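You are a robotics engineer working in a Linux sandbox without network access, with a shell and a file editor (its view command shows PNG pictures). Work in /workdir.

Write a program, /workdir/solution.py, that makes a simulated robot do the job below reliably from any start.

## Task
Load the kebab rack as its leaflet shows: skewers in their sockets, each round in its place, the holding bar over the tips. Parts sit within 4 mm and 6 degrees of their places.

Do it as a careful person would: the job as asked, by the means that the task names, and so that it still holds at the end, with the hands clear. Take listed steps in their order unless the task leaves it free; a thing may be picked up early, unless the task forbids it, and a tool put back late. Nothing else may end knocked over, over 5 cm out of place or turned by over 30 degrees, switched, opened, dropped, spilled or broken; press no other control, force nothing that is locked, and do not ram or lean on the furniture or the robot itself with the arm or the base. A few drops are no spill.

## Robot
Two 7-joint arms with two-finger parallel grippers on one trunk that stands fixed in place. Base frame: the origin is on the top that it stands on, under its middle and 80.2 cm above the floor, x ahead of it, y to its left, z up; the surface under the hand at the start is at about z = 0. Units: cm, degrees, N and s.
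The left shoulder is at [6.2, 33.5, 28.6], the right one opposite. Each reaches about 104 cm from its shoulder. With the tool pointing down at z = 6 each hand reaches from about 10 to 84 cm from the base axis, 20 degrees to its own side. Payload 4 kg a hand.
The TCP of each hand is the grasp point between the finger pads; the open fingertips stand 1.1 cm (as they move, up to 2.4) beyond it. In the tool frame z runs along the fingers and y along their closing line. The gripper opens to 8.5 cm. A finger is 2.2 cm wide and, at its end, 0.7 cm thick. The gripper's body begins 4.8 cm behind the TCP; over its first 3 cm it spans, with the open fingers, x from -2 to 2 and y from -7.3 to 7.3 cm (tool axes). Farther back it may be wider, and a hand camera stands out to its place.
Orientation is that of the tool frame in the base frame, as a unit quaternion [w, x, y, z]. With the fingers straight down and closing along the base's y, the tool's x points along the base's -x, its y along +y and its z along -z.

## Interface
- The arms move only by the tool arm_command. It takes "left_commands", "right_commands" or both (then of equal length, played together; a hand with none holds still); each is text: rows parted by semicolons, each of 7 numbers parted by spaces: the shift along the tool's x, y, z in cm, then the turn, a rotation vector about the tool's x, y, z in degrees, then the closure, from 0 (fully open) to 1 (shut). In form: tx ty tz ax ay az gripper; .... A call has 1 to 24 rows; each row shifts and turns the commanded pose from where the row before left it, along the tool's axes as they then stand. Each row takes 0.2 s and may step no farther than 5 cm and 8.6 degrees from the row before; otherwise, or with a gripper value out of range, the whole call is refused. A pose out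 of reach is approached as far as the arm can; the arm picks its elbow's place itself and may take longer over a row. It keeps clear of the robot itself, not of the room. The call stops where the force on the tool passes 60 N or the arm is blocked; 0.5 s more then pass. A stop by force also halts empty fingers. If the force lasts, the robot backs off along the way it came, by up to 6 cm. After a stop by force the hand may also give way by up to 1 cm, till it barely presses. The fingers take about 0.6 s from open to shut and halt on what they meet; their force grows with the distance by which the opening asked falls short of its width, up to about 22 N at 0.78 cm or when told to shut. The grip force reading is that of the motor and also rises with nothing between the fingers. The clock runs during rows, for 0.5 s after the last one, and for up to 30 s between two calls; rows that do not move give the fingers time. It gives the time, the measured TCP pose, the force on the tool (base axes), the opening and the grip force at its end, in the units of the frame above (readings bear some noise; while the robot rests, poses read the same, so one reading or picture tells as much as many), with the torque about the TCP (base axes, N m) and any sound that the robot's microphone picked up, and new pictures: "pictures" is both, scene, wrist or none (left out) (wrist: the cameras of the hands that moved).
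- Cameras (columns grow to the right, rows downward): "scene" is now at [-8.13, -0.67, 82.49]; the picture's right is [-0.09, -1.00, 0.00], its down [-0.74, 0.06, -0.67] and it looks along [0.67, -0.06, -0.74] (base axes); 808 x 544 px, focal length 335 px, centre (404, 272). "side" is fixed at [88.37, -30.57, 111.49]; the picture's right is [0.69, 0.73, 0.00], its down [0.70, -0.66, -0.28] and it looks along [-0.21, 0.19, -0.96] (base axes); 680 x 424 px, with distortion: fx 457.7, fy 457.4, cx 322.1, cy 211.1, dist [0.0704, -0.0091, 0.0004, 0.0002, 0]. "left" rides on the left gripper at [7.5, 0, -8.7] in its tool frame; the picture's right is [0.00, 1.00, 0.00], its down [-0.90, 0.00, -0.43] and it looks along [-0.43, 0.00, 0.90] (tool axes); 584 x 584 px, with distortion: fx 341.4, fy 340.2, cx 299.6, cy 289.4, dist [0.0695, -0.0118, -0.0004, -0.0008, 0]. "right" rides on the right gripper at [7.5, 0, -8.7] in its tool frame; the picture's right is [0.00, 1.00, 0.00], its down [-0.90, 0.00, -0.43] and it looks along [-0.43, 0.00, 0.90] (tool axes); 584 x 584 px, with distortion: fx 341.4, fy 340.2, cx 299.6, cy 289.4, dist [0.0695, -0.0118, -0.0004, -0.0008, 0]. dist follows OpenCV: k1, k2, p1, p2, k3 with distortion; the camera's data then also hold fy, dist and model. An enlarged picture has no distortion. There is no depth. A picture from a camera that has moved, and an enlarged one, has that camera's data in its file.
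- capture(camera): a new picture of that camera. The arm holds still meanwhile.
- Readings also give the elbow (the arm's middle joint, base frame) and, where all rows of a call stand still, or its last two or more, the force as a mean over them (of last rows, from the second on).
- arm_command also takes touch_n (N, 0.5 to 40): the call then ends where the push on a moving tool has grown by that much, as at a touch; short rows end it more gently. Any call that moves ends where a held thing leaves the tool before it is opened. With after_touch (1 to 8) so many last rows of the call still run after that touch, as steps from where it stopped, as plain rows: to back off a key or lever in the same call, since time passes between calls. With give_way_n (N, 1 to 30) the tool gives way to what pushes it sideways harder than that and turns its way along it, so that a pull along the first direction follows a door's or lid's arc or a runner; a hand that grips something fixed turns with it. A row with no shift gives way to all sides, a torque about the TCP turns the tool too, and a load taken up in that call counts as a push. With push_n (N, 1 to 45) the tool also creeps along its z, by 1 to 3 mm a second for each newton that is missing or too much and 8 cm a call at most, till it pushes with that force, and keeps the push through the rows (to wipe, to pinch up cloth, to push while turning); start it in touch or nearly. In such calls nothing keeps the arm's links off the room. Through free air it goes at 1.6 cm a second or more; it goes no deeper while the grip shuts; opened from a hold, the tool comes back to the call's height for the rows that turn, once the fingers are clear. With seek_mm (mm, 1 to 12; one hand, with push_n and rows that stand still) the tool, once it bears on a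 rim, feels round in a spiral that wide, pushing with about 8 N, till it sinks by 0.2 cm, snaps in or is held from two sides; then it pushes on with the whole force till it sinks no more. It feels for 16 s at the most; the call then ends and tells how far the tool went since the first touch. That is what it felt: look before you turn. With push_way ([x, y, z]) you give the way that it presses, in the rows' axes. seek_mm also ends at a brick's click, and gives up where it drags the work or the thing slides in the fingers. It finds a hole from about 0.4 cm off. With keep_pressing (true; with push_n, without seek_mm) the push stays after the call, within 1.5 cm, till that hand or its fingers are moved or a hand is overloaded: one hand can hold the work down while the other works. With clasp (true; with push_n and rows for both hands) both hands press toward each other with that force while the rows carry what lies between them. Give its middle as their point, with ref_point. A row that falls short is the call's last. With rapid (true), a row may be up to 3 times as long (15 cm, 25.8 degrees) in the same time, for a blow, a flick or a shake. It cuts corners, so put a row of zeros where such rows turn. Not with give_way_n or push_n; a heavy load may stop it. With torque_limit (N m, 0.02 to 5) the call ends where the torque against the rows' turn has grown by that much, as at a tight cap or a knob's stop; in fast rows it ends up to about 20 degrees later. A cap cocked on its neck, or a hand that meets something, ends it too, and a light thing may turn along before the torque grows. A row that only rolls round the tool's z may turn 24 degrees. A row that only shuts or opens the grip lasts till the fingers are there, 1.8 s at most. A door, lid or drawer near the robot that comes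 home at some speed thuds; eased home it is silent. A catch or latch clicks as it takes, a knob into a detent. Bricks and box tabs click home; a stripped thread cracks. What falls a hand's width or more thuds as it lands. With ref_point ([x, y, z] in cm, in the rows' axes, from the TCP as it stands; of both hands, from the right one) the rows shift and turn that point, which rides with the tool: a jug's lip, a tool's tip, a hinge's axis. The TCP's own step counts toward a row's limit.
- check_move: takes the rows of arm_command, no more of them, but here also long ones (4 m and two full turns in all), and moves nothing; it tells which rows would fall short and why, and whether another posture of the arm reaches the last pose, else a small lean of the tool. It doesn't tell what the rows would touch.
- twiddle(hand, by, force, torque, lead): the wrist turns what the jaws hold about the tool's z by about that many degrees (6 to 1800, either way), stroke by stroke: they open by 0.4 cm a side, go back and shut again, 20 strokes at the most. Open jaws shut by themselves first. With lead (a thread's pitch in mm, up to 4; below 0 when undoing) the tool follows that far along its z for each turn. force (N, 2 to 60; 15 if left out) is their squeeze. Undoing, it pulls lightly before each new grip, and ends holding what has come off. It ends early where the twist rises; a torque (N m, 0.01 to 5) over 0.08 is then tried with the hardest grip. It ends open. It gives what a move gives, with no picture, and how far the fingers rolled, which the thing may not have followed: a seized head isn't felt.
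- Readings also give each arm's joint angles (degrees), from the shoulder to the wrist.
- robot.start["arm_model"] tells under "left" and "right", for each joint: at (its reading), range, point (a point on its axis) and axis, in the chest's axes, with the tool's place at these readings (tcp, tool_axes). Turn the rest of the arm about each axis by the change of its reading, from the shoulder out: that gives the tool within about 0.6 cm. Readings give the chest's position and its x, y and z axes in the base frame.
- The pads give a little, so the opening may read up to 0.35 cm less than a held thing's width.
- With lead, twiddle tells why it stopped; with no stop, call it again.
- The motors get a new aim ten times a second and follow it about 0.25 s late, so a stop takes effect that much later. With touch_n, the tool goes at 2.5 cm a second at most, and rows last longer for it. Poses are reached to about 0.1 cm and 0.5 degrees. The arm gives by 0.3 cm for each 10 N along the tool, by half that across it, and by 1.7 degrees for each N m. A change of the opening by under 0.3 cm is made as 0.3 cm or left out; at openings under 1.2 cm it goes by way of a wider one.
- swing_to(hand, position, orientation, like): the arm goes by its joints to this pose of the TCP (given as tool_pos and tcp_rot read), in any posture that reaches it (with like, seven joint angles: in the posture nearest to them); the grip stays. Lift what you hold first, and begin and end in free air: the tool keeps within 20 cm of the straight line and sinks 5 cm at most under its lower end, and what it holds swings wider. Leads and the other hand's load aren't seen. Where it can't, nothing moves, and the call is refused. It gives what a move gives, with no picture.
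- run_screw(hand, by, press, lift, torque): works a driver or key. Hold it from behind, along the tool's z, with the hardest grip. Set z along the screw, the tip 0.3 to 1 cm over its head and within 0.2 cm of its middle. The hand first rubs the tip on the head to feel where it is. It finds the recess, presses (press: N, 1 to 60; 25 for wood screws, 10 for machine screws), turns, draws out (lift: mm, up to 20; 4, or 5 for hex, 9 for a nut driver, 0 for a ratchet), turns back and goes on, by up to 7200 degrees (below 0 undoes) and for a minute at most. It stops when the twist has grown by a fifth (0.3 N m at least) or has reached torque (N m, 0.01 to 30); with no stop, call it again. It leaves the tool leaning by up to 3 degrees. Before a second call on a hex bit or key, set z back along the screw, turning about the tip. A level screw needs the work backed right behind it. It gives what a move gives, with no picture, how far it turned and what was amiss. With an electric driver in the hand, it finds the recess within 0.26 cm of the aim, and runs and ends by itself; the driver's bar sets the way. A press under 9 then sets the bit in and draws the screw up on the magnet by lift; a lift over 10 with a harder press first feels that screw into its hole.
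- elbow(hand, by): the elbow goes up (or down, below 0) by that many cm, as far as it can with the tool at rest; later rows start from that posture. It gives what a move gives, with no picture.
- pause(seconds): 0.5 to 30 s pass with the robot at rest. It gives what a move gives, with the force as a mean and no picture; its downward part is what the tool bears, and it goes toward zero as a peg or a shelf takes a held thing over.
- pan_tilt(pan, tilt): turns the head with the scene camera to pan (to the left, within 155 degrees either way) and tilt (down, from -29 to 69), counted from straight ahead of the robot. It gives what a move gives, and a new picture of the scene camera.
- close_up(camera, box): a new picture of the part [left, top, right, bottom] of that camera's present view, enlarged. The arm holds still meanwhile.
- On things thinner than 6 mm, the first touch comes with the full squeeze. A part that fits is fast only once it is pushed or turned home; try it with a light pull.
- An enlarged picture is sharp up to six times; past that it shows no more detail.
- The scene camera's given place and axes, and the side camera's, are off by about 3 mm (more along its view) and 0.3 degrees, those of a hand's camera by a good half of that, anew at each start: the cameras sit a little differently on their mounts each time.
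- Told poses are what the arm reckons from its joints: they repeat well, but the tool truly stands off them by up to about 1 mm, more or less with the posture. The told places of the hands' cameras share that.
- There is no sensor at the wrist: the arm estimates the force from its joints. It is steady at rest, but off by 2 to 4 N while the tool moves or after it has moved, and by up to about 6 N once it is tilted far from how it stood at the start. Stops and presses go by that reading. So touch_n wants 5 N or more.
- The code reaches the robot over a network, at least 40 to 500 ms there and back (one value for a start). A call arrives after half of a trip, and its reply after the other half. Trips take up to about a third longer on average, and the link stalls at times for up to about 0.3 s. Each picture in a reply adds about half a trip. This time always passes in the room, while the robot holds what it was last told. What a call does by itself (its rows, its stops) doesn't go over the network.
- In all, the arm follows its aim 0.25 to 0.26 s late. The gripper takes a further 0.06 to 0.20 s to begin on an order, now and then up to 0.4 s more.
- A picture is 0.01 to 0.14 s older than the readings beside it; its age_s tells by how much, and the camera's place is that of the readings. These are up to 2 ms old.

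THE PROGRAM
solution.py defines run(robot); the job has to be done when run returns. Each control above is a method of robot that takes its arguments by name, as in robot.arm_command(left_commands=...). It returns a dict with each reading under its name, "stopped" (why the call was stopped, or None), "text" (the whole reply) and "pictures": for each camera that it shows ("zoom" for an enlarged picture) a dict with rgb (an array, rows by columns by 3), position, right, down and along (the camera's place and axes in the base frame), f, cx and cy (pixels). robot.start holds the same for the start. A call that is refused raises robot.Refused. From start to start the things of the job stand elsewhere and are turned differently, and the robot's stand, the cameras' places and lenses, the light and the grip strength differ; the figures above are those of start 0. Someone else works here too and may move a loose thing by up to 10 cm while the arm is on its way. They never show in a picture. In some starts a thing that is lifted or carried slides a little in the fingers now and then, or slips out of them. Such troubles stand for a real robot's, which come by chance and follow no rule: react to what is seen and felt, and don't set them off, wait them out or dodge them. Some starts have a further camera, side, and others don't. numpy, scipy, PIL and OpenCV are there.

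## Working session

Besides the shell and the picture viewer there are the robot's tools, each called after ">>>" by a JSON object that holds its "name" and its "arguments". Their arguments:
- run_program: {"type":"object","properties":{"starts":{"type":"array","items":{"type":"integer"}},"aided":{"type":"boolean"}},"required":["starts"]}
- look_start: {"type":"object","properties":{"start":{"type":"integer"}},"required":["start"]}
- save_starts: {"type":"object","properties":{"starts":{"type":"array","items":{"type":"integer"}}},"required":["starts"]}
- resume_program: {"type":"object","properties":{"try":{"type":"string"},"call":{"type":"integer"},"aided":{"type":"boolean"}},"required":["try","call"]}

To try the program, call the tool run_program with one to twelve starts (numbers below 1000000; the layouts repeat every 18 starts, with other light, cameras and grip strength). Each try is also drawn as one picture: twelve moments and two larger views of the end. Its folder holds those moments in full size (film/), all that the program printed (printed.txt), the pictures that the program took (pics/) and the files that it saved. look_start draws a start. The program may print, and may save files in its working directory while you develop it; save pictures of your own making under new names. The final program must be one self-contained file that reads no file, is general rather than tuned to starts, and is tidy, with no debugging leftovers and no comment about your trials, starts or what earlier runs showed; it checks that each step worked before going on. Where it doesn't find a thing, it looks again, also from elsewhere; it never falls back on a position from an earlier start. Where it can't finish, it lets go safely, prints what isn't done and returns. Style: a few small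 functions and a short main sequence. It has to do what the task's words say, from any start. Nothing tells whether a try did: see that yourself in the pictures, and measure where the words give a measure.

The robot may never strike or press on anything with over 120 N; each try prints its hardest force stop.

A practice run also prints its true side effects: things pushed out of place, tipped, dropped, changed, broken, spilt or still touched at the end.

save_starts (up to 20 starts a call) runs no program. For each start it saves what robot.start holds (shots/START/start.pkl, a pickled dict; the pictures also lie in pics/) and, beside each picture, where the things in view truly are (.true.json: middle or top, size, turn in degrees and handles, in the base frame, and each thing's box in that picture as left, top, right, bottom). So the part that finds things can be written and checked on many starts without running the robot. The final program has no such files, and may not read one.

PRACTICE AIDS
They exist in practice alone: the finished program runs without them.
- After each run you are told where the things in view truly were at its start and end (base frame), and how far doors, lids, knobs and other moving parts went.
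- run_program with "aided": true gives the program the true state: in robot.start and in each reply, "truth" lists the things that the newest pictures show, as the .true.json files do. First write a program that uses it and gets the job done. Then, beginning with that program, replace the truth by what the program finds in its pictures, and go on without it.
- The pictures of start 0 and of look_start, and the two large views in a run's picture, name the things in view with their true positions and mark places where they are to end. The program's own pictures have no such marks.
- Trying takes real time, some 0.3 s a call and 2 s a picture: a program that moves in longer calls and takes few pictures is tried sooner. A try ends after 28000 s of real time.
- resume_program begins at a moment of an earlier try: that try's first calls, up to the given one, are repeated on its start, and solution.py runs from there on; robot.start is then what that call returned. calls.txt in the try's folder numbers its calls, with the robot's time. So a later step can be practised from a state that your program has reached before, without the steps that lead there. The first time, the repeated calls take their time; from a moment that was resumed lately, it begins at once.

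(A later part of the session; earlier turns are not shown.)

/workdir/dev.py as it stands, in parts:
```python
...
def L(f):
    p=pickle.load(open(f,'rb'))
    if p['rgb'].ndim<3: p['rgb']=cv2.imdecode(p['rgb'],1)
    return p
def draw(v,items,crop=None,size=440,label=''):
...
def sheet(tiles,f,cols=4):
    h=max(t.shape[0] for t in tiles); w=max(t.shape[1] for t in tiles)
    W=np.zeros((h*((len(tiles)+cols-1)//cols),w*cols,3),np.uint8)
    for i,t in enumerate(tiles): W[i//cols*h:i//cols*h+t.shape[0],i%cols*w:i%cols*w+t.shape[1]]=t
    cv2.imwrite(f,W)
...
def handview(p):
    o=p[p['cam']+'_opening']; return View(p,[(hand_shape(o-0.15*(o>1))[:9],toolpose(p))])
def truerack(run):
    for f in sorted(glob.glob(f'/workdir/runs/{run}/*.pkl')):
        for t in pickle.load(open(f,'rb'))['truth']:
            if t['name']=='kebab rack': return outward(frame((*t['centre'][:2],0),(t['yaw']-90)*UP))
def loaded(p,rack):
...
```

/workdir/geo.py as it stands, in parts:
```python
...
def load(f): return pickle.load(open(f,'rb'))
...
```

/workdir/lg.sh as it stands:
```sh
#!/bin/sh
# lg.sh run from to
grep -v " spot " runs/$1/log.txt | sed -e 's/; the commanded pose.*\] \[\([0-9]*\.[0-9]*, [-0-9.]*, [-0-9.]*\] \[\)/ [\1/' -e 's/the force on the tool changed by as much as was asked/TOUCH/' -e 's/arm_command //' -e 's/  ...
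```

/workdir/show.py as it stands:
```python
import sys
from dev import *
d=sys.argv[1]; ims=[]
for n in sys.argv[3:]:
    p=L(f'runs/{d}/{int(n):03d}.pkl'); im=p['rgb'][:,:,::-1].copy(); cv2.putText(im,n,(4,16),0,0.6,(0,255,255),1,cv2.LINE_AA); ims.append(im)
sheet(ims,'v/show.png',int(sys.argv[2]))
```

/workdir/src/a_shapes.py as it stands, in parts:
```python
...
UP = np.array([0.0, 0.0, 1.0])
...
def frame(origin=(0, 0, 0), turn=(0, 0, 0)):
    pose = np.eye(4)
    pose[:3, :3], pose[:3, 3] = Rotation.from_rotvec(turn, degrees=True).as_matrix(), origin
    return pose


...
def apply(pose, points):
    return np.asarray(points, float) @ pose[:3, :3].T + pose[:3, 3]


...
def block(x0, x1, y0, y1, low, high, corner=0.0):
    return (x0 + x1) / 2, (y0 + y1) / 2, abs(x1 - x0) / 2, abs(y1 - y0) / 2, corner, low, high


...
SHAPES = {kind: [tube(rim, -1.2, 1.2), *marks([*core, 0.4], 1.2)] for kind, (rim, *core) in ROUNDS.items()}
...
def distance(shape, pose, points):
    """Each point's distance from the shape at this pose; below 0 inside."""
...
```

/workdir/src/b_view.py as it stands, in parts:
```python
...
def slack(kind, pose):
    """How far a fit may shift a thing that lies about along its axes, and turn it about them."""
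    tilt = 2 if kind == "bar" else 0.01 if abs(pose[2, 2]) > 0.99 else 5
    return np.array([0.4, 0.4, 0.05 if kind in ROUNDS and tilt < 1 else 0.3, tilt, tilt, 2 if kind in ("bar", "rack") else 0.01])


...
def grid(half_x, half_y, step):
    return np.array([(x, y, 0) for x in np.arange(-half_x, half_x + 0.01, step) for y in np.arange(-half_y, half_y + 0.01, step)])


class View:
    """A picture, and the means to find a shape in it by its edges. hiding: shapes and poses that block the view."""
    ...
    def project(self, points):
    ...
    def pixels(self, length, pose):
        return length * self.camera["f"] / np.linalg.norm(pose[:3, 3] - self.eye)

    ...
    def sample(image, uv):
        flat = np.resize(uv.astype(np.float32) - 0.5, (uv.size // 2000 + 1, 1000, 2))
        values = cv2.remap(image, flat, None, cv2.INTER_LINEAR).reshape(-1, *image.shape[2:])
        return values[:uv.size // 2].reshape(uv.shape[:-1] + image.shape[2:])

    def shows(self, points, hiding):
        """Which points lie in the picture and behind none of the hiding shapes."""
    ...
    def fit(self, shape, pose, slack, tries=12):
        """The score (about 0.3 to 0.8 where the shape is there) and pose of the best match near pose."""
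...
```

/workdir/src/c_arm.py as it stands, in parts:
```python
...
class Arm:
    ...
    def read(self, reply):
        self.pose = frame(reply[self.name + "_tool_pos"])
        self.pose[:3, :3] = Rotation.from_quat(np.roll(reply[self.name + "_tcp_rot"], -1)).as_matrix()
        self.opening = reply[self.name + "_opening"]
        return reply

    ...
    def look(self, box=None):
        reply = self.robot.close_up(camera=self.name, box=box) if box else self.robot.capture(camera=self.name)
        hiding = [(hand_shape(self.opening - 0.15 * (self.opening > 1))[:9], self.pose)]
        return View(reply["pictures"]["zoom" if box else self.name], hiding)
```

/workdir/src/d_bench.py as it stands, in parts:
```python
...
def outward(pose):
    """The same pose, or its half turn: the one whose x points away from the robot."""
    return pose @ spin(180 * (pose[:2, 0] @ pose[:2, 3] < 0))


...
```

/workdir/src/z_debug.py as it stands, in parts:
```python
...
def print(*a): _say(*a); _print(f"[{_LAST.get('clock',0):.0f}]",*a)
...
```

```bash
cd /workdir && cat > t10.py <<'E'
from dev import *
import os
ns=sorted(int(d) for d in os.listdir('shots'))
T=[]
for n in ns:
    s=pickle.load(open(f'shots/{n}/start.pkl','rb')); im=s['pictures']['scene']['rgb'][:,:,::-1]
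    t=cv2.resize(im,(200,135),interpolation=cv2.INTER_AREA); cv2.putText(t,str(n),(2,12),0,0.45,(0,255,255),1); T.append(t)
sheet(T,'v/all.png',9); print(len(ns))
print(open('shots/100/pics/000_scene.true.json').read()[:900])
E
python t10.py
```

```text
78
{"time_s": 0.0, "things": [{"name": "steel skewer", "centre": [62.5, 21.0, 7.8], "size": [2.8, 2.8, 13.6], "yaw": 90.0, "tilt": 0, "foot_top_z": [1.0, 14.6], "box": [316, 225, 327, 250]}, {"name": "steel skewer", "centre": [62.5, 28.0, 7.8], "size": [2.8, 2.8, 13.6], "yaw": 90.0, "tilt": 0, "foot_top_z": [1.0, 14.6]}, {"name": "steel skewer", "centre": [62.5, 35.0, 7.8], "size": [2.8, 2.8, 13.6], "yaw": 90.0, "tilt": 0, "foot_top_z": [1.0, 14.6], "box": [264, 239, 275, 250]}, {"name": "corn round", "centre": [67.2, -12.7, 2.2], "size": [4.6, 4.4, 2.4], "yaw": -59.0, "tilt": 0, "foot_top_z": [1.0, 3.4], "box": [436, 227, 453, 245]}, {"name": "onion round", "centre": [57.3, -23.0, 2.2], "size": [4.4, 4.2, 2.4], "yaw": 12.0, "tilt": 0, "foot_top_z": [1.0, 3.4], "box": [477, 254, 495, 272]}, {"name": "zucchini round", "centre": [47.1, -43.6, 2.2], "size": [4.2, 4.0, 2.4], "yaw": 35.0, "tilt"
```

View /workdir/v/all.png

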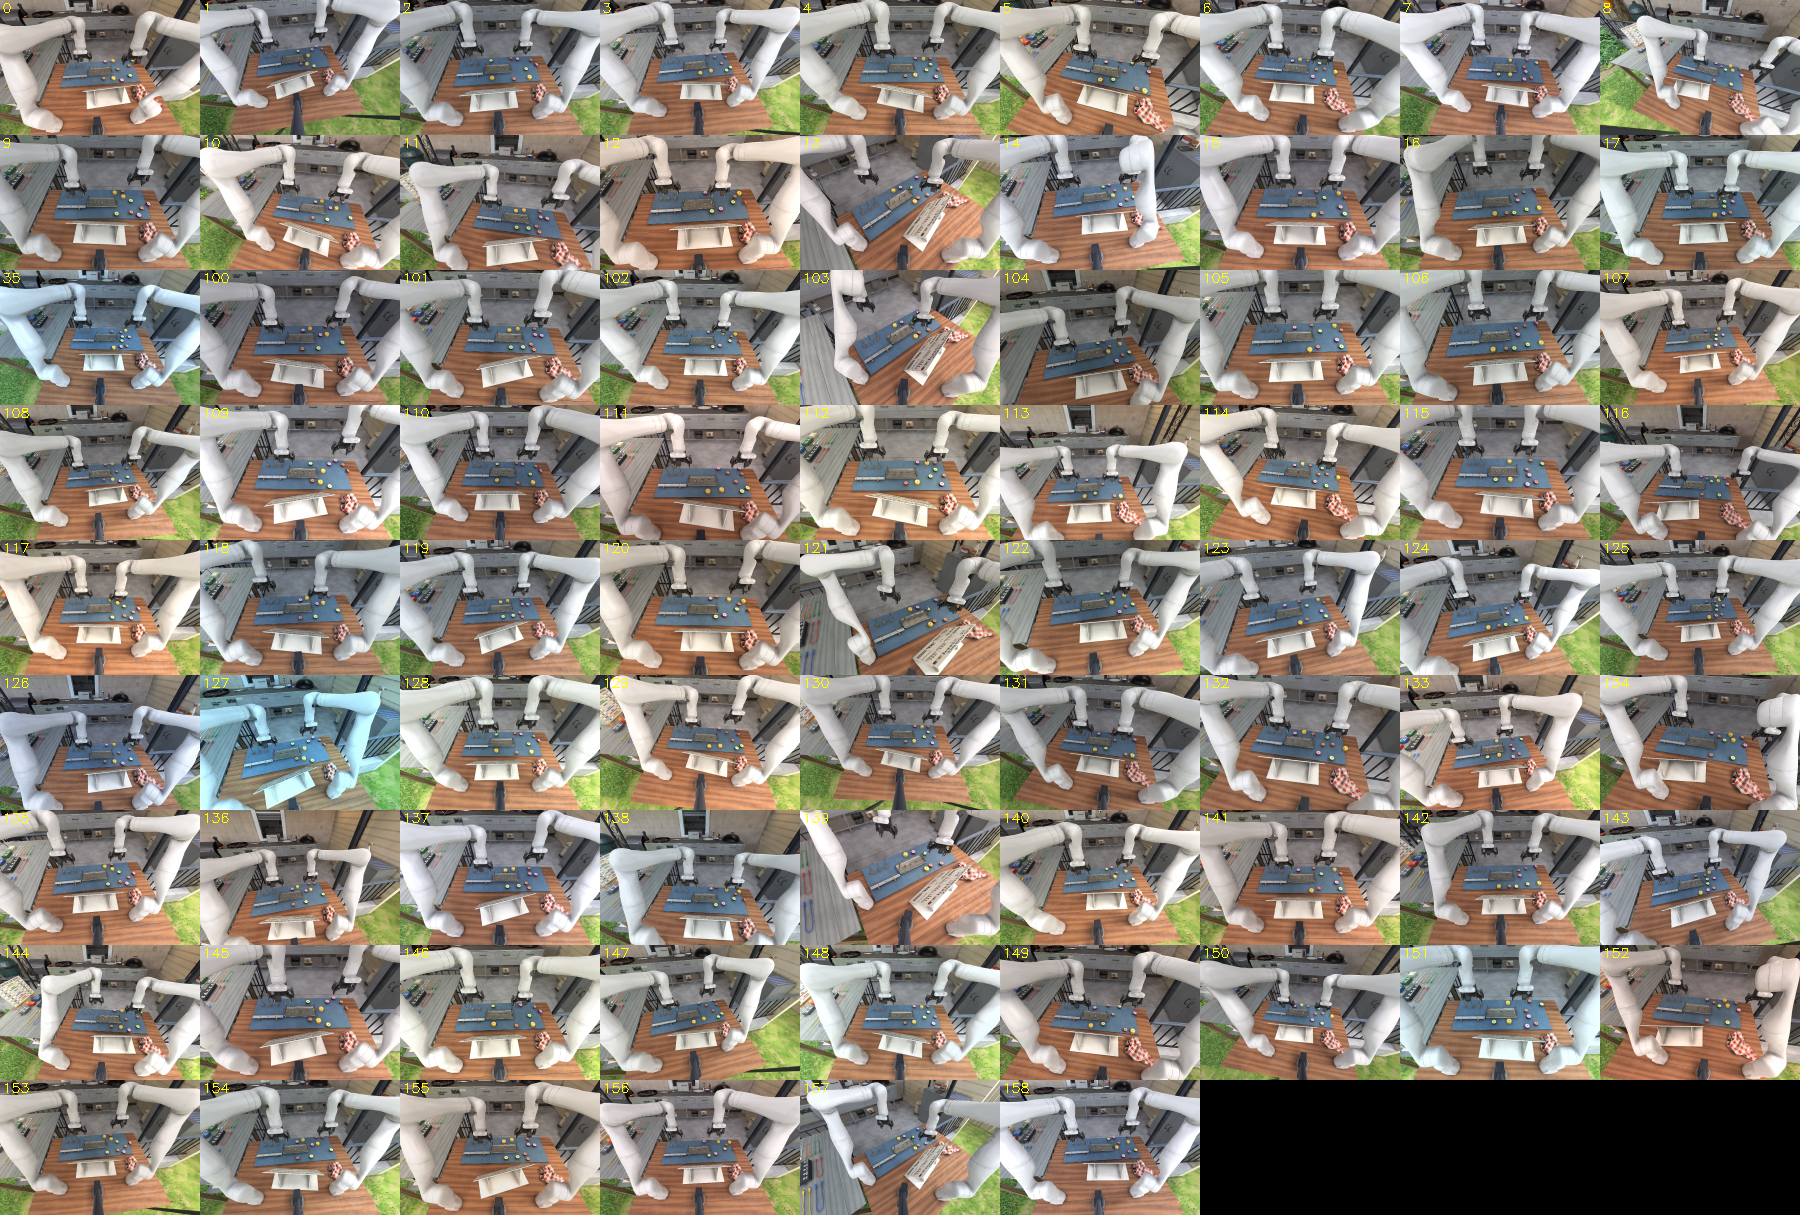

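```bash
cd /workdir && cat > t10.py <<'E'
from dev import *
import os
ns=sorted(int(d) for d in os.listdir('shots'))
R={}
def truth(n,cam): return json.load(open(f'shots/{n}/pics/000_{cam}.true.json'))['things']
def rackof(n):
    for m in ns:
      if m%18==n%18:
        for cam in ('scene','left','right'):
            for t in truth(m,cam):
                if t['name']=='kebab rack': return outward(frame((*t['centre'][:2],0),(t['yaw']-90)*UP))
rows=[]
for n in ns:
    s=pickle.load(open(f'shots/{n}/start.pkl','rb')); rack=rackof(n)
    pts=apply(rack,grid(15,40,1))+UP; pts=pts[distance([block(-7,7,-16,16,0,9)],rack,pts)>0]
    out=[]
    for cam in ('scene','left','right'):
        v=View(s['pictures'][cam]); rgb=s['pictures'][cam]['rgb'].astype(np.float32)/255
        ok=v.shows(pts,()); c=v.sample(rgb,v.project(pts[ok])) if ok.sum()>50 else np.full((1,3),np.nan)
        b=np.median(c,0); flat=rgb.reshape(-1,3); gw=flat.mean(0)
        m=flat.min(1); w=flat[(flat.max(1)<0.97)]; w=w[w.min(1)>np.percentile(w.min(1),75)]; wp=np.median(w,0)
        med=np.median(flat/np.maximum(flat[:,1:2],.02),0)
        out.append((b,gw,wp,med))
    rows.append(out)
rows=np.array(rows); lr=np.log(rows[...,[0,2]]/rows[...,1:2])
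for ci,cam in enumerate(('scene','left','right')):
    print(cam,'board',np.nanmedian(rows[:,ci,0],0),'G range',np.nanpercentile(rows[:,ci,0,1],[0,5,50,95,100]))
    for k,nm in enumerate(('raw','grey world','white patch','median ratio')):
        d=lr[:,ci,0]-(lr[:,ci,k] if k else 0); print('  ',nm,'median',np.nanmedian(d,0),'min',np.nanmin(d,0),'max',np.nanmax(d,0),'sd',np.nanstd(d,0).round(3))
for n in (35,127,151,152,126):
    i=ns.index(n); print(n,rows[i,:,0].tolist().__repr__()[:0],rows[i,:,0],rows[i,0,2])
E
python t10.py
```

```text
scene board [0.33 0.41 0.5 ] G range [0.31 0.36 0.41 0.47 0.54]
   raw median [-0.23  0.18] min [-0.51  0.11] max [-0.14  0.28] sd [0.05 0.04]
   grey world median [-0.29  0.26] min [-0.31  0.22] max [-0.26  0.32] sd [0.01 0.02]
   white patch median [-0.24  0.19] min [-0.32  0.18] max [-0.22  0.23] sd [0.01 0.01]
   median ratio median [-0.24  0.2 ] min [-0.26  0.18] max [-0.22  0.23] sd [0.01 0.01]
left board [0.4  0.5  0.58] G range [0.39 0.42 0.5  0.58 0.62]
   raw median [-0.23  0.17] min [-0.32  0.07] max [-0.14  0.27] sd [0.04 0.04]
   grey world median [-0.24  0.17] min [-0.33  0.09] max [-0.14  0.22] sd [0.04 0.03]
   white patch median [-0.24  0.16] min [-0.3   0.06] max [-0.14  0.25] sd [0.03 0.03]
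   median ratio median [-0.24  0.17] min [-0.27  0.12] max [-0.2   0.23] sd [0.01 0.02]
right board [0.41 0.52 0.61] G range [0.33 0.41 0.52 0.63 0.69]
   raw median [-0.23  0.16] min [-0.34  0.08] max [-0.12  0.28] sd [0.04 0.04]
   grey world median [-0.27  0.17] min [-0.31  0.1 ] max [-0.18  0.27] sd [0.03 0.03]
   white patch median [-0.23  0.17] min [-0.29  0.02] max [-0.09  0.24] sd [0.04 0.03]
   median ratio median [-0.24  0.17] min [-0.27  0.12] max [-0.21  0.21] sd [0.01 0.02]
35  [[0.31 0.45 0.59]
 [0.44 0.58 0.71]
 [0.45 0.58 0.67]] [0.67 0.76 0.82]
127  [[0.32 0.54 0.71]
 [0.43 0.52 0.56]
 [0.45 0.55 0.59]] [0.62 0.75 0.78]
151  [[0.34 0.46 0.57]
 [0.42 0.53 0.63]
 [0.44 0.52 0.59]] [0.76 0.82 0.84]
152  [[0.32 0.37 0.43]
 [0.39 0.48 0.57]
 [0.38 0.47 0.56]] [0.8  0.73 0.69]
126  [[0.3  0.4  0.54]
 [0.39 0.51 0.65]
 [0.45 0.58 0.71]] [0.68 0.72 0.78]
```

```bash
cd /workdir && cat > t11.py <<'E'
from dev import *
for run in ('017_start12','019_start24'):
    rack=truerack(run); pts=apply(rack,grid(15,40,1))+UP; pts=pts[distance([block(-7,7,-16,16,0,9)],rack,pts)>0]
    D={}
    for f in sorted(glob.glob(f'runs/{run}/*.pkl')):
        p=L(f); v=View(p); ok=v.shows(pts,())
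        if ok.sum()<200: continue
        c=v.sample(p['rgb'].astype(np.float32)/255,v.project(pts[ok])); c=c[c[:,2]>1.2*c[:,0]]; b=np.median(c,0)
        D.setdefault(p['cam'],[]).append((b[1],*np.log(b[[0,2]]/b[1])))
    for k,d in D.items(): print(run,k,len(d)); print(np.array(d).T[:,:26])
E
python t11.py; cat runs/019_start24/printed.txt | head -40; grep -n "mishap\|Trying" runs/019_start{19,24,31}/log.txt
```

```text
017_start12 scene 5
[[ 0.42  0.42  0.43  0.43  0.44]
 [-0.15 -0.16 -0.16 -0.16 -0.16]
 [ 0.13  0.13  0.13  0.13  0.13]]
017_start12 right 33
[[ 0.41  0.41  0.33  0.41  0.47  0.4   0.44  0.47  0.38  0.43  0.43  0.43  0.41  0.44  0.4   0.45  0.42  0.39  0.45  0.45  0.42  0.4   0.43  0.42  0.44  0.36]
 [-0.21 -0.21 -0.21 -0.21 -0.21 -0.2  -0.21 -0.21 -0.21 -0.2  -0.2  -0.21 -0.21 -0.21 -0.21 -0.21 -0.21 -0.2  -0.21 -0.21 -0.22 -0.19 -0.19 -0.2  -0.2  -0.21]
 [ 0.15  0.14  0.14  0.15  0.15  0.15  0.15  0.15  0.15  0.15  0.15  0.15  0.15  0.15  0.15  0.15  0.15  0.15  0.15  0.15  0.15  0.14  0.14  0.14  0.15  0.15]]
017_start12 left 33
[[ 0.48  0.44  0.51  0.39  0.47  0.4   0.49  0.51  0.52  0.51  0.45  0.48  0.52  0.5   0.53  0.46  0.52  0.47  0.55  0.52  0.49  0.5   0.52  0.55  0.53  0.51]
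 [-0.2  -0.2  -0.2  -0.2  -0.2  -0.19 -0.2  -0.19 -0.2  -0.2  -0.2  -0.2  -0.2  -0.18 -0.2  -0.2  -0.2  -0.2  -0.2  -0.2  -0.18 -0.2  -0.19 -0.2  -0.18 -0.18]
 [ 0.15  0.15  0.14  0.16  0.15  0.16  0.14  0.14  0.14  0.14  0.16  0.15  0.14  0.15  0.14  0.16  0.14  0.16  0.14  0.13  0.14  0.14  0.14  0.14  0.12  0.12]]
019_start24 scene 45
[[ 0.47  0.47  0.51  0.53  0.5   0.47  0.51  0.53  0.5   0.47  0.51  0.54  0.5   0.47  0.51  0.53  0.5   0.48  0.52  0.54  0.5   0.48  0.51  0.54  0.5   0.48]
 [-0.18 -0.19 -0.18 -0.18 -0.19 -0.18 -0.18 -0.18 -0.19 -0.18 -0.19 -0.18 -0.19 -0.18 -0.19 -0.18 -0.19 -0.19 -0.19 -0.18 -0.19 -0.19 -0.19 -0.18 -0.19 -0.19]
 [ 0.12  0.12  0.12  0.1   0.13  0.12  0.12  0.1   0.13  0.12  0.12  0.1   0.13  0.12  0.12  0.1   0.13  0.12  0.12  0.1   0.13  0.12  0.12  0.1   0.13  0.12]]
019_start24 left 27
[[ 0.49  0.53  0.49  0.52  0.54  0.49  0.52  0.5   0.51  0.52  0.53  0.49  0.48  0.49  0.43  0.54  0.51  0.48  0.6   0.44  0.53  0.53  0.57  0.49  0.51  0.42]
 [-0.25 -0.25 -0.25 -0.25 -0.24 -0.25 -0.26 -0.27 -0.26 -0.25 -0.25 -0.26 -0.25 -0.24 -0.23 -0.26 -0.26 -0.26 -0.22 -0.22 -0.25 -0.24 -0.24 -0.25 -0.26 -0.26]
 [ 0.16  0.16  0.17  0.16  0.16  0.17  0.15  0.17  0.16  0.16  0.16  0.16  0.15  0.15  0.15  0.15  0.15  0.15  0.13  0.14  0.15  0.14  0.13  0.14  0.17  0.18]]
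019_start24 right 12
[[ 0.5   0.53  0.5   0.54  0.53  0.54  0.53  0.62  0.52  0.51  0.47  0.49]
 [-0.18 -0.19 -0.21 -0.2  -0.2  -0.18 -0.2  -0.19 -0.18 -0.19 -0.19 -0.21]
 [ 0.11  0.1   0.13  0.13  0.13  0.11  0.12  0.11  0.1   0.11  0.12  0.15]]
[79] DROP skewer from [59. 10. 19.] [([60.0, 20.0, 2.3], 97)]
[141] DROP skewer from [60. 26. 19.] [([61.9, 26.7, 3.1], 79)]
[222] Trying again: the onion does not sit in its place.
[309] DROP corn from [64. 14. 21.] [([67.3, 14.2, 2.2], 0)]
[349] DROP corn from [ 59. -15.  17.] [([58.0, -15.1, 3.2], 90)]
[386] DROP zucchini from [63.  2. 21.] [([60.7, 1.7, 2.6], 0)]
[428] DROP sausage from [65.  1. 14.] [([67.6, 0.8, 2.2], 0)]
[453] DROP zucchini from [ 43. -18.  12.] []
[475] DROP onion from [61. 11. 12.] []
[503] DROP bar from [61. 16. 20.] [([63.7, 19.9, 3.2], 167)]
runs/019_start19/log.txt:7:[73|21] mishap the arm was stopped
runs/019_start19/log.txt:23:[137|59] mishap the arm was stopped
runs/019_start19/log.txt:48:[230|114] mishap the corn has moved
runs/019_start19/log.txt:52:[254|126] mishap the corn is not where it was
runs/019_start19/log.txt:58:[281|139] mishap the zucchini is not where it was
runs/019_start19/log.txt:64:[311|156] mishap the arm was stopped
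runs/019_start19/log.txt:70:[353|177] mishap the arm was stopped
runs/019_start19/log.txt:76:[385|195] mishap the arm was stopped
runs/019_start19/log.txt:82:[420|215] mishap the arm was stopped
runs/019_start24/log.txt:7:[70|19] mishap the arm was stopped
runs/019_start24/log.txt:22:[132|54] mishap the arm was stopped
runs/019_start24/log.txt:52:[222|109] Trying again: the onion does not sit in its place.
runs/019_start24/log.txt:72:[300|144] mishap the arm was stopped
runs/019_start24/log.txt:77:[341|164] mishap the arm was stopped
runs/019_start24/log.txt:85:[375|182] mishap the arm was stopped
runs/019_start24/log.txt:90:[418|203] mishap the arm was stopped
runs/019_start24/log.txt:94:[441|215] mishap the zucchini is not where it was
runs/019_start24/log.txt:98:[462|227] mishap no onion is in reach
runs/019_start24/log.txt:103:[494|244] mishap the arm was stopped
runs/019_start31/log.txt:7:[73|23] mishap the arm was stopped
runs/019_start31/log.txt:22:[139|58] mishap the arm was stopped
runs/019_start31/log.txt:62:[250|107] mishap the arm was stopped
runs/019_start31/log.txt:69:[291|127] mishap the arm was stopped
runs/019_start31/log.txt:75:[333|147] mishap the arm was stopped
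runs/019_start31/log.txt:81:[375|167] mishap the arm was stopped
runs/019_start31/log.txt:87:[408|185] mishap the arm was stopped
runs/019_start31/log.txt:94:[440|203] mishap the arm was stopped
runs/019_start31/log.txt:99:[484|224] mishap the arm was stopped
```

```bash
cd /workdir && sh lg.sh 019_start24 150 260; echo; sh lg.sh 019_start24 425 480; echo; sh lg.sh 019_start19 200 290
```

```text
[152|66] locate #26 onion 0.46 [68.97 19.43 2.63] tilt 15 err [-0.03 0.13 0.43] truetilt 0
[152|66] locate #26 corn 0.43 [73.46 10.06 2.24] tilt 0 err [0.16 0.16 0.04] truetilt 0
[152|66] PLAN 1s onion [68.97 19.43 2.63] left lean 25 h 20 -> 40 [0. 0. 5.6] drop 2.0 
[156|68] locate #27 onion 0.34 [68.94 19.48 2.43] tilt 16 err [-0.06 0.18 0.23] truetilt 0
[156|68] locate #27 corn 0.51 [73.45 10.12 2.28] tilt 0 err [0.15 0.22 0.08] truetilt 0
[162|71] fit #28 onion 0.32 moved [-0.3 -0.03 -0.65] tilt 19.2 err [-0.52 0.08 -0.32] truetilt 0
[169|76] fit #30 onion 0.21 moved [-0.17 0.03 -0.6 ] tilt 0.2 err [-0.31 0. -0.97] truetilt 19
[169|76] fit #30 onion 0.20 moved [-0.17 0.02 -0.61] tilt 0.2 err [-0.31 0. -0.99] truetilt 19
[169|76] fit #30 hole 0.33 moved [-0.03 -0.07 0. ] tilt 0.2 
[169|76] fit #30 rack 0.34 moved [-0.12 0.52 0.13] tilt 0.0 err [0.04 0.27 0.31] truetilt 0 yawerr -0.0
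[169|76] fit #30 mates 0.42 moved [0.01 0.01 -0. ] tilt 0.0 
[176|79] ! left stopped in row 10 (left hand): TOUCH [58.48, 12.89, 18.76] [-0.8, -0.2, 1.2] open 4.15 [63. 40. 46. 90. -3. 46. -66.]
[180|82] ! left stopped in row 10 (left hand): TOUCH [58.75, 12.86, 18.82] [-1.7, 0.1, 1.1] open 4.15 [62. 40. 46. 90. -3. 46. -66.]
[186|85] ! left stopped in row 11 (left hand): TOUCH [58.12, 12.92, 18.65] [-0.6, -0.9, 0.4] open 4.15 [63. 40. 46. 91. -3. 46. -66.]
[191|88] ! left stopped in row 11 (left hand): TOUCH [58.56, 13.13, 18.82] [-1.2, 0.0, 1.3] open 4.15 [62. 40. 46. 90. -3. 46. -66.]
[197|91] ! left stopped in row 11 (left hand): TOUCH [58.35, 12.69, 18.68] [-1.2, 0.4, 0.4] open 4.15 [63. 40. 46. 91. -3. 46. -67.]
[202|94] ! left stopped in row 10 (left hand): TOUCH [58.33, 13.16, 18.77] [-1.3, 0.4, 1.0] open 4.15 [62. 40. 45. 91. -2. 46. -66.]
[208|97] ! left stopped in row 11 (left hand): TOUCH [58.6, 12.6, 18.73] [-2.7, 0.3, 0.8] open 4.15 [63. 40. 46. 90. -2. 46. -67.]
[209|98] lower False off [0.21 -0.12 11.4 ] F [-2.2, 0.1, 0.0] open 4.15 J [63. 39. 46. 88. -2. 49. -66.]
[212|102] fit #32 onion 0.22 moved [0.06 -0.14 -0.76] tilt 0.2 err [-0.47 -0.15 -1.87] truetilt 19
[212|102] fit #32 onion 0.18 moved [0.06 0.08 0.14] tilt 0.2 err [-0.3 -0.02 -0.97] truetilt 19
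[212|102] fit #32 hole 0.25 moved [-0.06 -0.01 0. ] tilt 0.2 
[212|102] fit #32 rack 0.26 moved [0. -0.02 0.01] tilt 0.0 err [0.04 0.25 0.31] truetilt 0 yawerr -0.0
[212|102] fit #32 mates 0.14 moved [0.01 0.01 -0. ] tilt 0.0 
[220|106] ! left stopped in row 3 (left hand): TOUCH [58.59, 12.95, 18.78] [-1.3, 0.0, -0.2] open 4.15 [62. 40. 45. 90. -2. 46. -67.]
[220|106] lower True off [0.08 0.03 8.97] F [-1.3, 0.0, -0.2] open 4.15 J [62. 40. 45. 90. -2. 46. -67.]
[222|109] fit #33 onion 0.06 moved [-0.32 -0.3 -0. ] tilt 0.0 err [-3.28 1.55 3.31] truetilt 0
[222|109] Trying again: the onion does not sit in its place.
[232|117] survey 4s 10 of 10
[232|117] PLAN 6s onion [46.79 -6.94 2.2 ] right lean 25 h -30 -> -10 [0. 0. 5.6] drop 2.0 
[248|119] locate #38 onion 0.64 [47.84 -6.99 2.19] tilt 0 err [0.14 0.11 -0.01] truetilt 0
[248|119] locate #38 sausage 0.31 [58.37 -10.91 2.19] tilt 0 err [-0.03 0.19 -0.01] truetilt 0
[253|122] fit #39 onion 0.49 moved [0. -0.02 -0.15] tilt 0.0 err [0.15 0.08 -0.16] truetilt 0
[260|127] fit #41 onion 0.29 moved [-0.31 -0.04 -0.3 ] tilt 0.3 err [0.04 0.2 -0.5 ] truetilt 0
[260|127] fit #41 onion 0.30 moved [-0.31 -0.04 -0.3 ] tilt 0.3 err [0.04 0.2 -0.5 ] truetilt 0
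[260|127] fit #41 hole 0.35 moved [0.03 -0.02 -0. ] tilt 0.3 
[260|127] fit #41 rack 0.43 moved [0.02 -0.08 -0.59] tilt 0.0 err [0.06 0.17 -0.27] truetilt 0 yawerr 0.2
[260|127] fit #41 mates 0.47 moved [-0.04 0.01 -0. ] tilt 0.0 

[428|211] DROP sausage from [65. 1. 14.] [([67.6, 0.8, 2.2], 0)]
[434|213] PLAN 2s zucchini [43.11 -18.87 2.2 ] left lean 25 h -140 -> -90 [-0. -7. 10.4] drop 0.0 
[441|215] locate #71 zucchini 0.29 [43.93 -19.3 2.19] tilt 0 err [-0.07 -0.2 -0.01] truetilt 0
[441|215] mishap the zucchini is not where it was
[453|224] DROP zucchini from [43. -18. 12.] []
[453|224] PLAN 1s onion [60.84 11.53 2.2 ] right lean 32 h 120 -> 90 [-0. 7. 10.4] drop 0.0 
[462|227] locate #76 onion 0.36 [61.22 11.45 2.76] tilt 0 err [-0.28 0.05 0.16] truetilt 0
[462|227] mishap no onion is in reach
[475|236] DROP onion from [61. 11. 12.] []
[475|236] PLAN 1s bar [51.51 43. 2.58] left lean 0 h -90 -> -90 [-0. 0. 13.] drop 0.0 

[205|103] lower True off [0.1 0.17 0.24] F [-0.3, 2.0, 2.7] open 4.2 J [50. 42. 14. 94. 12. 34. -71.]
[208|106] fit #30 onion 0.38 moved [0.09 -0.05 0.03] tilt 0.0 err [-0.15 0.01 0.3 ] truetilt 0
[208|106] PLAN 2s corn [42.72 -19.02 2.21] left lean 25 h -120 -> 20 [0. 0. 8.] drop 0.0 
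[225|111] locate #31 corn 0.45 [42.41 -18.28 2.77] tilt 14 err [0.01 0.12 0.57] truetilt 0
[225|111] locate #31 zucchini 0.31 [37.68 -26.39 2.2 ] tilt 0 err [-0.02 -0.09 -0. ] truetilt 0
[225|111] locate #31 sausage 0.41 [43.61 -10.89 2.21] tilt 0 err [0.01 0.01 0.01] truetilt 0
[230|114] fit #32 corn 0.00 moved [-0.02 0.04 0.14] tilt 14.5 err [-5.42 8.03 0.71] truetilt 0
[230|114] mishap the corn has moved
[241|123] DROP corn from [43. -18. 5.] []
[241|123] PLAN 5s corn [42.41 -18.28 2.77] left lean 25 h -100 -> -110 [0. -7. 5.6] drop 1.2 
[254|126] locate #37 corn 0.08 [44.44 -15.45 3.68] tilt 62 err [-3.36 10.85 1.48] truetilt 0
[254|126] mishap the corn is not where it was
[265|135] DROP corn from [43. -18. 13.] []
[265|135] PLAN 4s zucchini [66.07 -10.95 2.2 ] right lean 25 h -40 -> 110 [-0. 7. 5.6] drop 1.2 
[275|137] locate #42 zucchini 0.32 [64.99 -10.13 2.71] tilt 23 err [-0.51 0.27 0.51] truetilt 0
[275|137] PLAN 3s zucchini [64.99 -10.13 2.71] right lean 25 h -30 -> 110 [-0. 7. 5.6] drop 1.2 
[281|139] locate #43 zucchini 0.30 [65.33 -10.34 2.18] tilt 0 err [-0.17 0.06 -0.02] truetilt 0
[281|139] mishap the zucchini is not where it was
[290|147] DROP zucchini from [65. -10. 13.] []
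[290|147] PLAN 3s sausage [43.61 -10.89 2.21] left lean 25 h 10 -> -110 [0. -7. 8.] drop 0.0 
```

```bash
cd /workdir && cat > t12.py <<'E'
from dev import *
T=[]
def near(p,kind,c): return min((t for t in p['truth'] if kind in t['name']),key=lambda t:np.linalg.norm(np.array(t['centre'][:2])-c))
for run,n,kind,c in [('019_start24',26,'onion',(69,19.4)),('019_start24',27,'onion',(69,19.4)),('019_start24',28,'onion',(69,19.4)),('019_start24',71,'zucchini',(44,-19)),('019_start19',31,'corn',(42.4,-18.3)),('019_start19',42,'zucchini',(65,-10)),('019_start19',43,'zucchini',(65,-10)),('019_start24',38,'onion',(47.8,-7))]:
    p=L(f'runs/{run}/{n:03d}.pkl'); v=handview(p); t=near(p,kind,c); pose=frame(t['centre'])
    s,q=v.fit(SHAPES[kind],pose,slack(kind,pose))
    T.append(draw(v,[(SHAPES[kind],q)],label=f'{n} {kind} {s:.2f}'))
sheet(T,'v/a.png',4)
E
python t12.py; python show.py 019_start19 3 31 32 37
```

```text
(no output)
```

View /workdir/v/a.png

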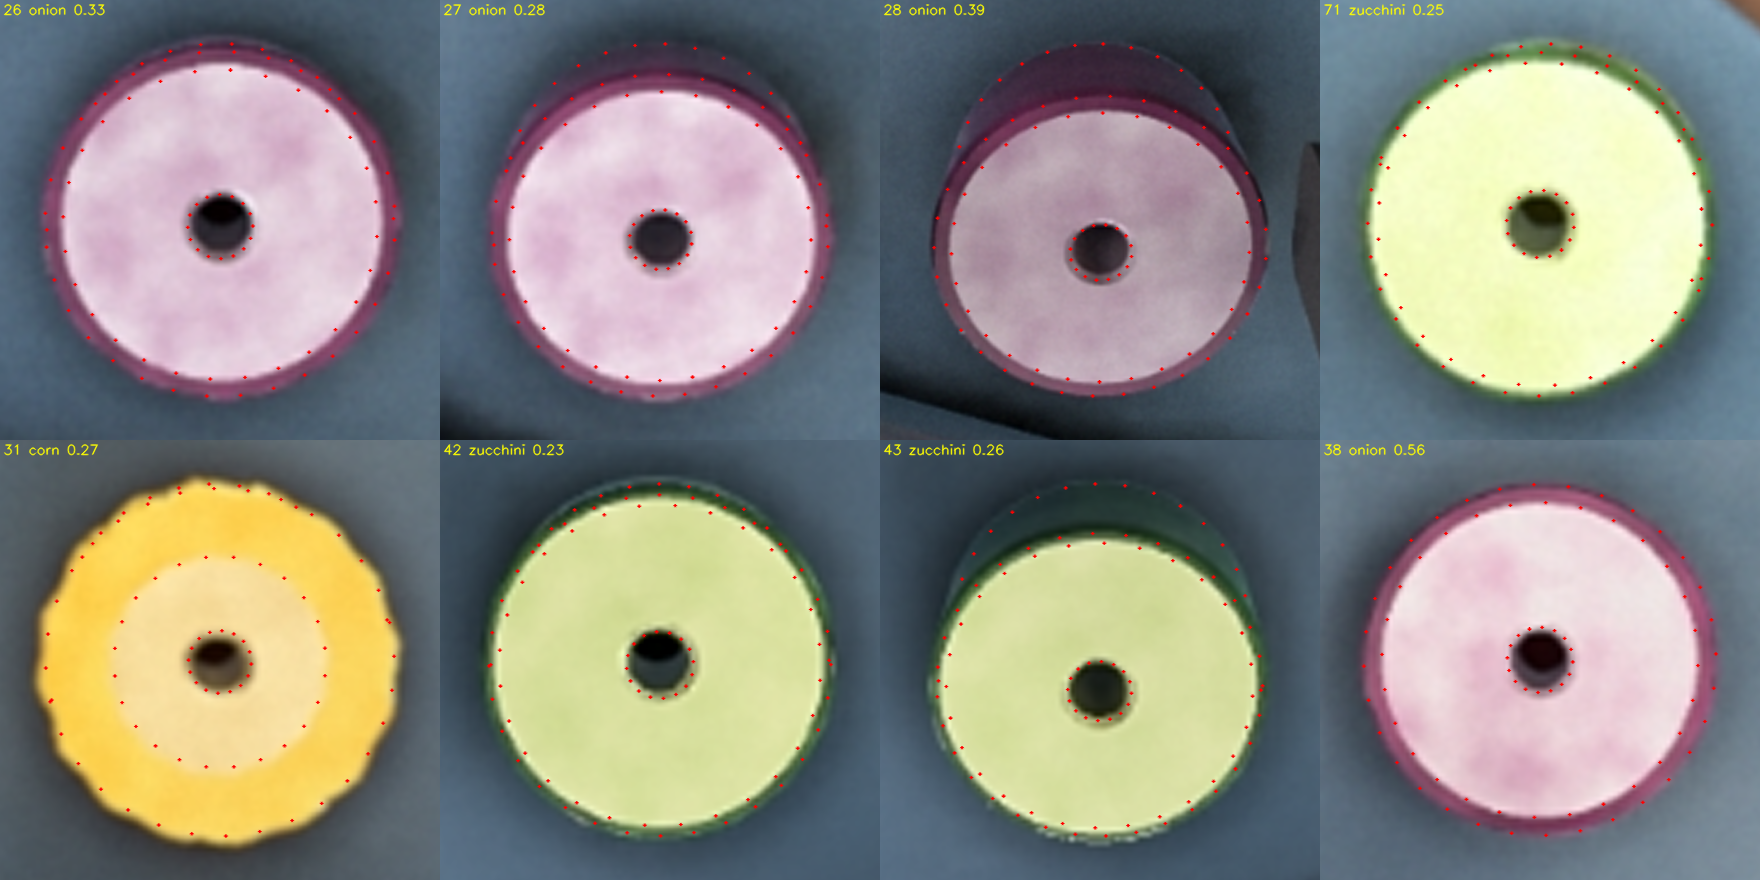

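View /workdir/v/show.png

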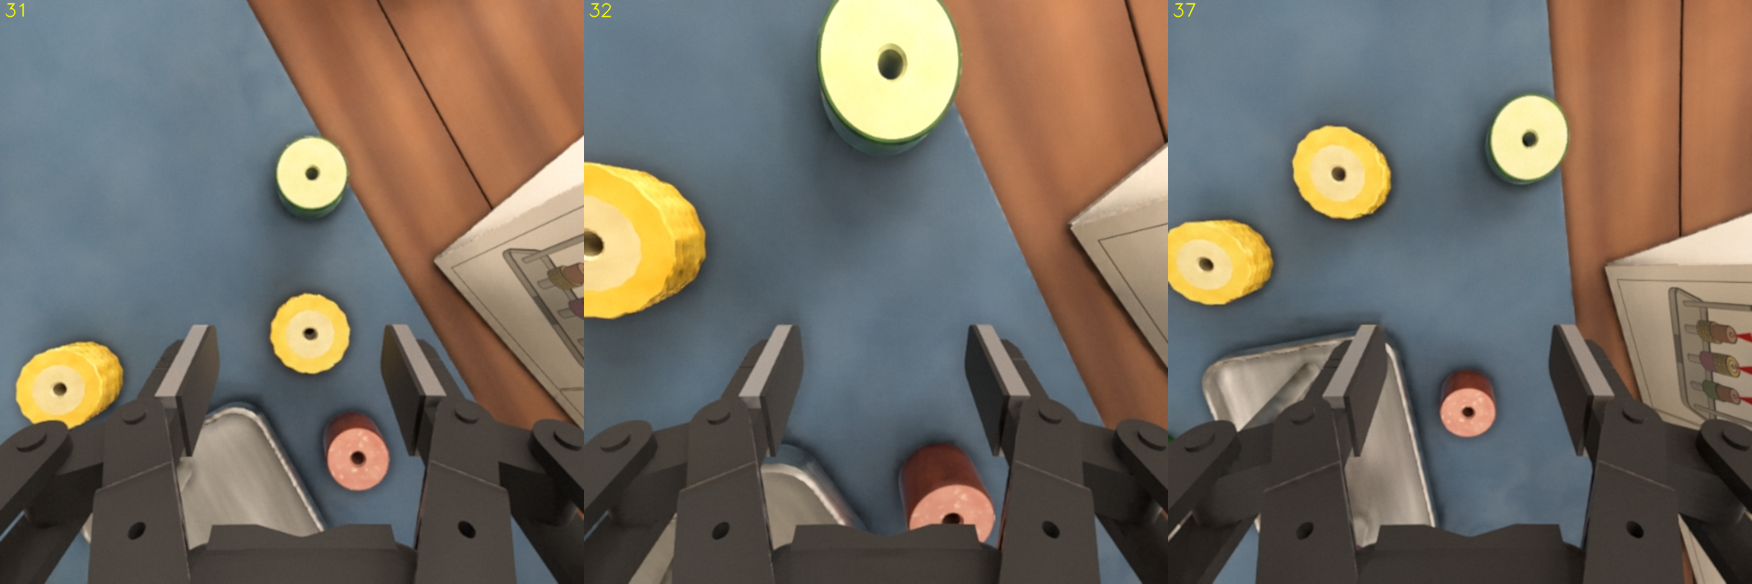

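```bash
cd /workdir && cat > t13.py <<'E'
from dev import *
import collections
C=collections.Counter()
for f in glob.glob('shots/*/pics/000_scene.true.json'):
    for t in json.load(open(f))['things']:
        if t.get('tilt',0)==0: C[t['name'],tuple(t['size'])]+=1
for k in sorted(C): print(k,C[k])
T=[]
for run in ('019_start19','019_start24','019_start31'):
    for kind,n0,n,t,at in pickle.load(open(f'runs/{run}/drops.pk','rb')):
        p=L(f'runs/{run}/{n:03d}.pkl'); v=handview(p); c=v.project(np.array(t['centre'])); h=v.pixels(10 if kind in('skewer',) else 16 if kind=='bar' else 7,frame(t['centre']))
        T.append(draw(v,[],crop=(c[0]-h,c[1]-h,2*h,2*h),size=300,label=f"{run[9:]}#{n} {kind} z{t['centre'][2]} t{t.get('tilt')}"))
sheet(T,'v/a.png',6)
E
python t13.py
```

```text
Traceback (most recent call last):
  File "/workdir/t13.py", line 6, in <module>
    if t.get('tilt',0)==0: C[t['name'],tuple(t['size'])]+=1
                                             ~^^^^^^^^
KeyError: 'size'
```

View /workdir/v/a.png

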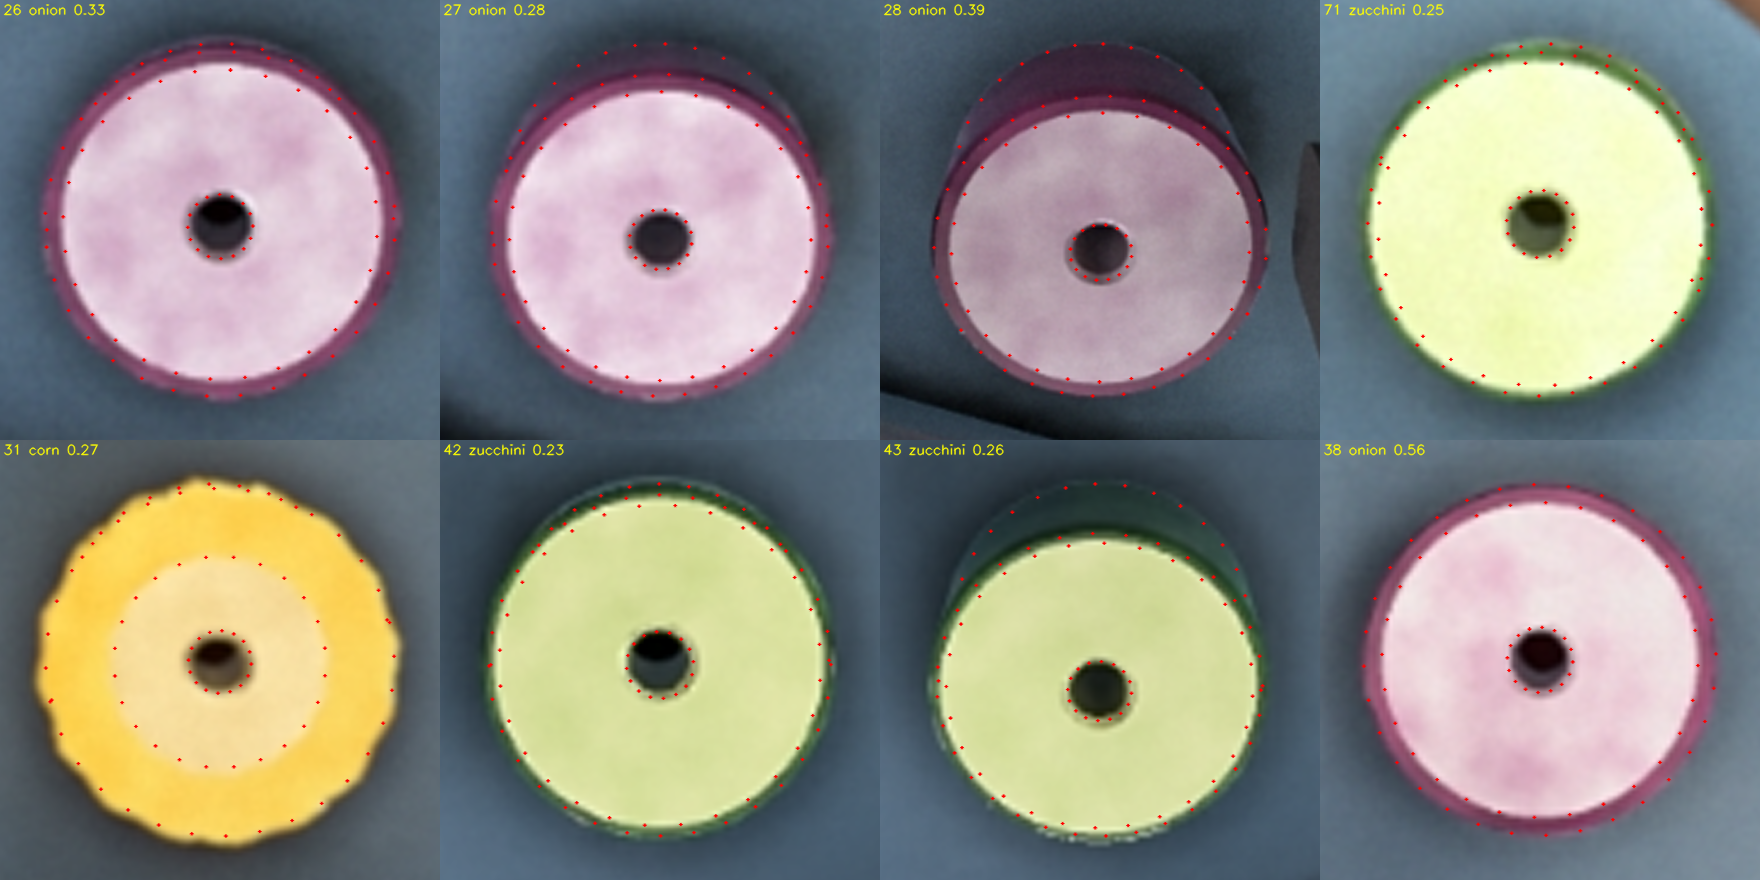

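```bash
cd /workdir && sed -i "s/if t.get('tilt',0)==0: C/if t.get('tilt',1)==0 and 'size' in t: C/" t13.py && python t13.py
```

```text
('blue prep board', (90.0, 37.0, 3.4)) 71
('corn round', (4.6, 4.4, 2.4)) 152
('holding bar', (28.0, 2.6, 0.8)) 78
('kebab leaflet', (42.0, 19.3, 26.5)) 77
('kebab rack', (30.0, 12.0, 13.1)) 78
('onion round', (4.4, 4.2, 2.4)) 144
('sausage round', (3.6, 3.4, 2.4)) 225
('steel skewer', (2.8, 2.8, 13.6)) 234
('zucchini round', (4.2, 4.0, 2.4)) 152
```

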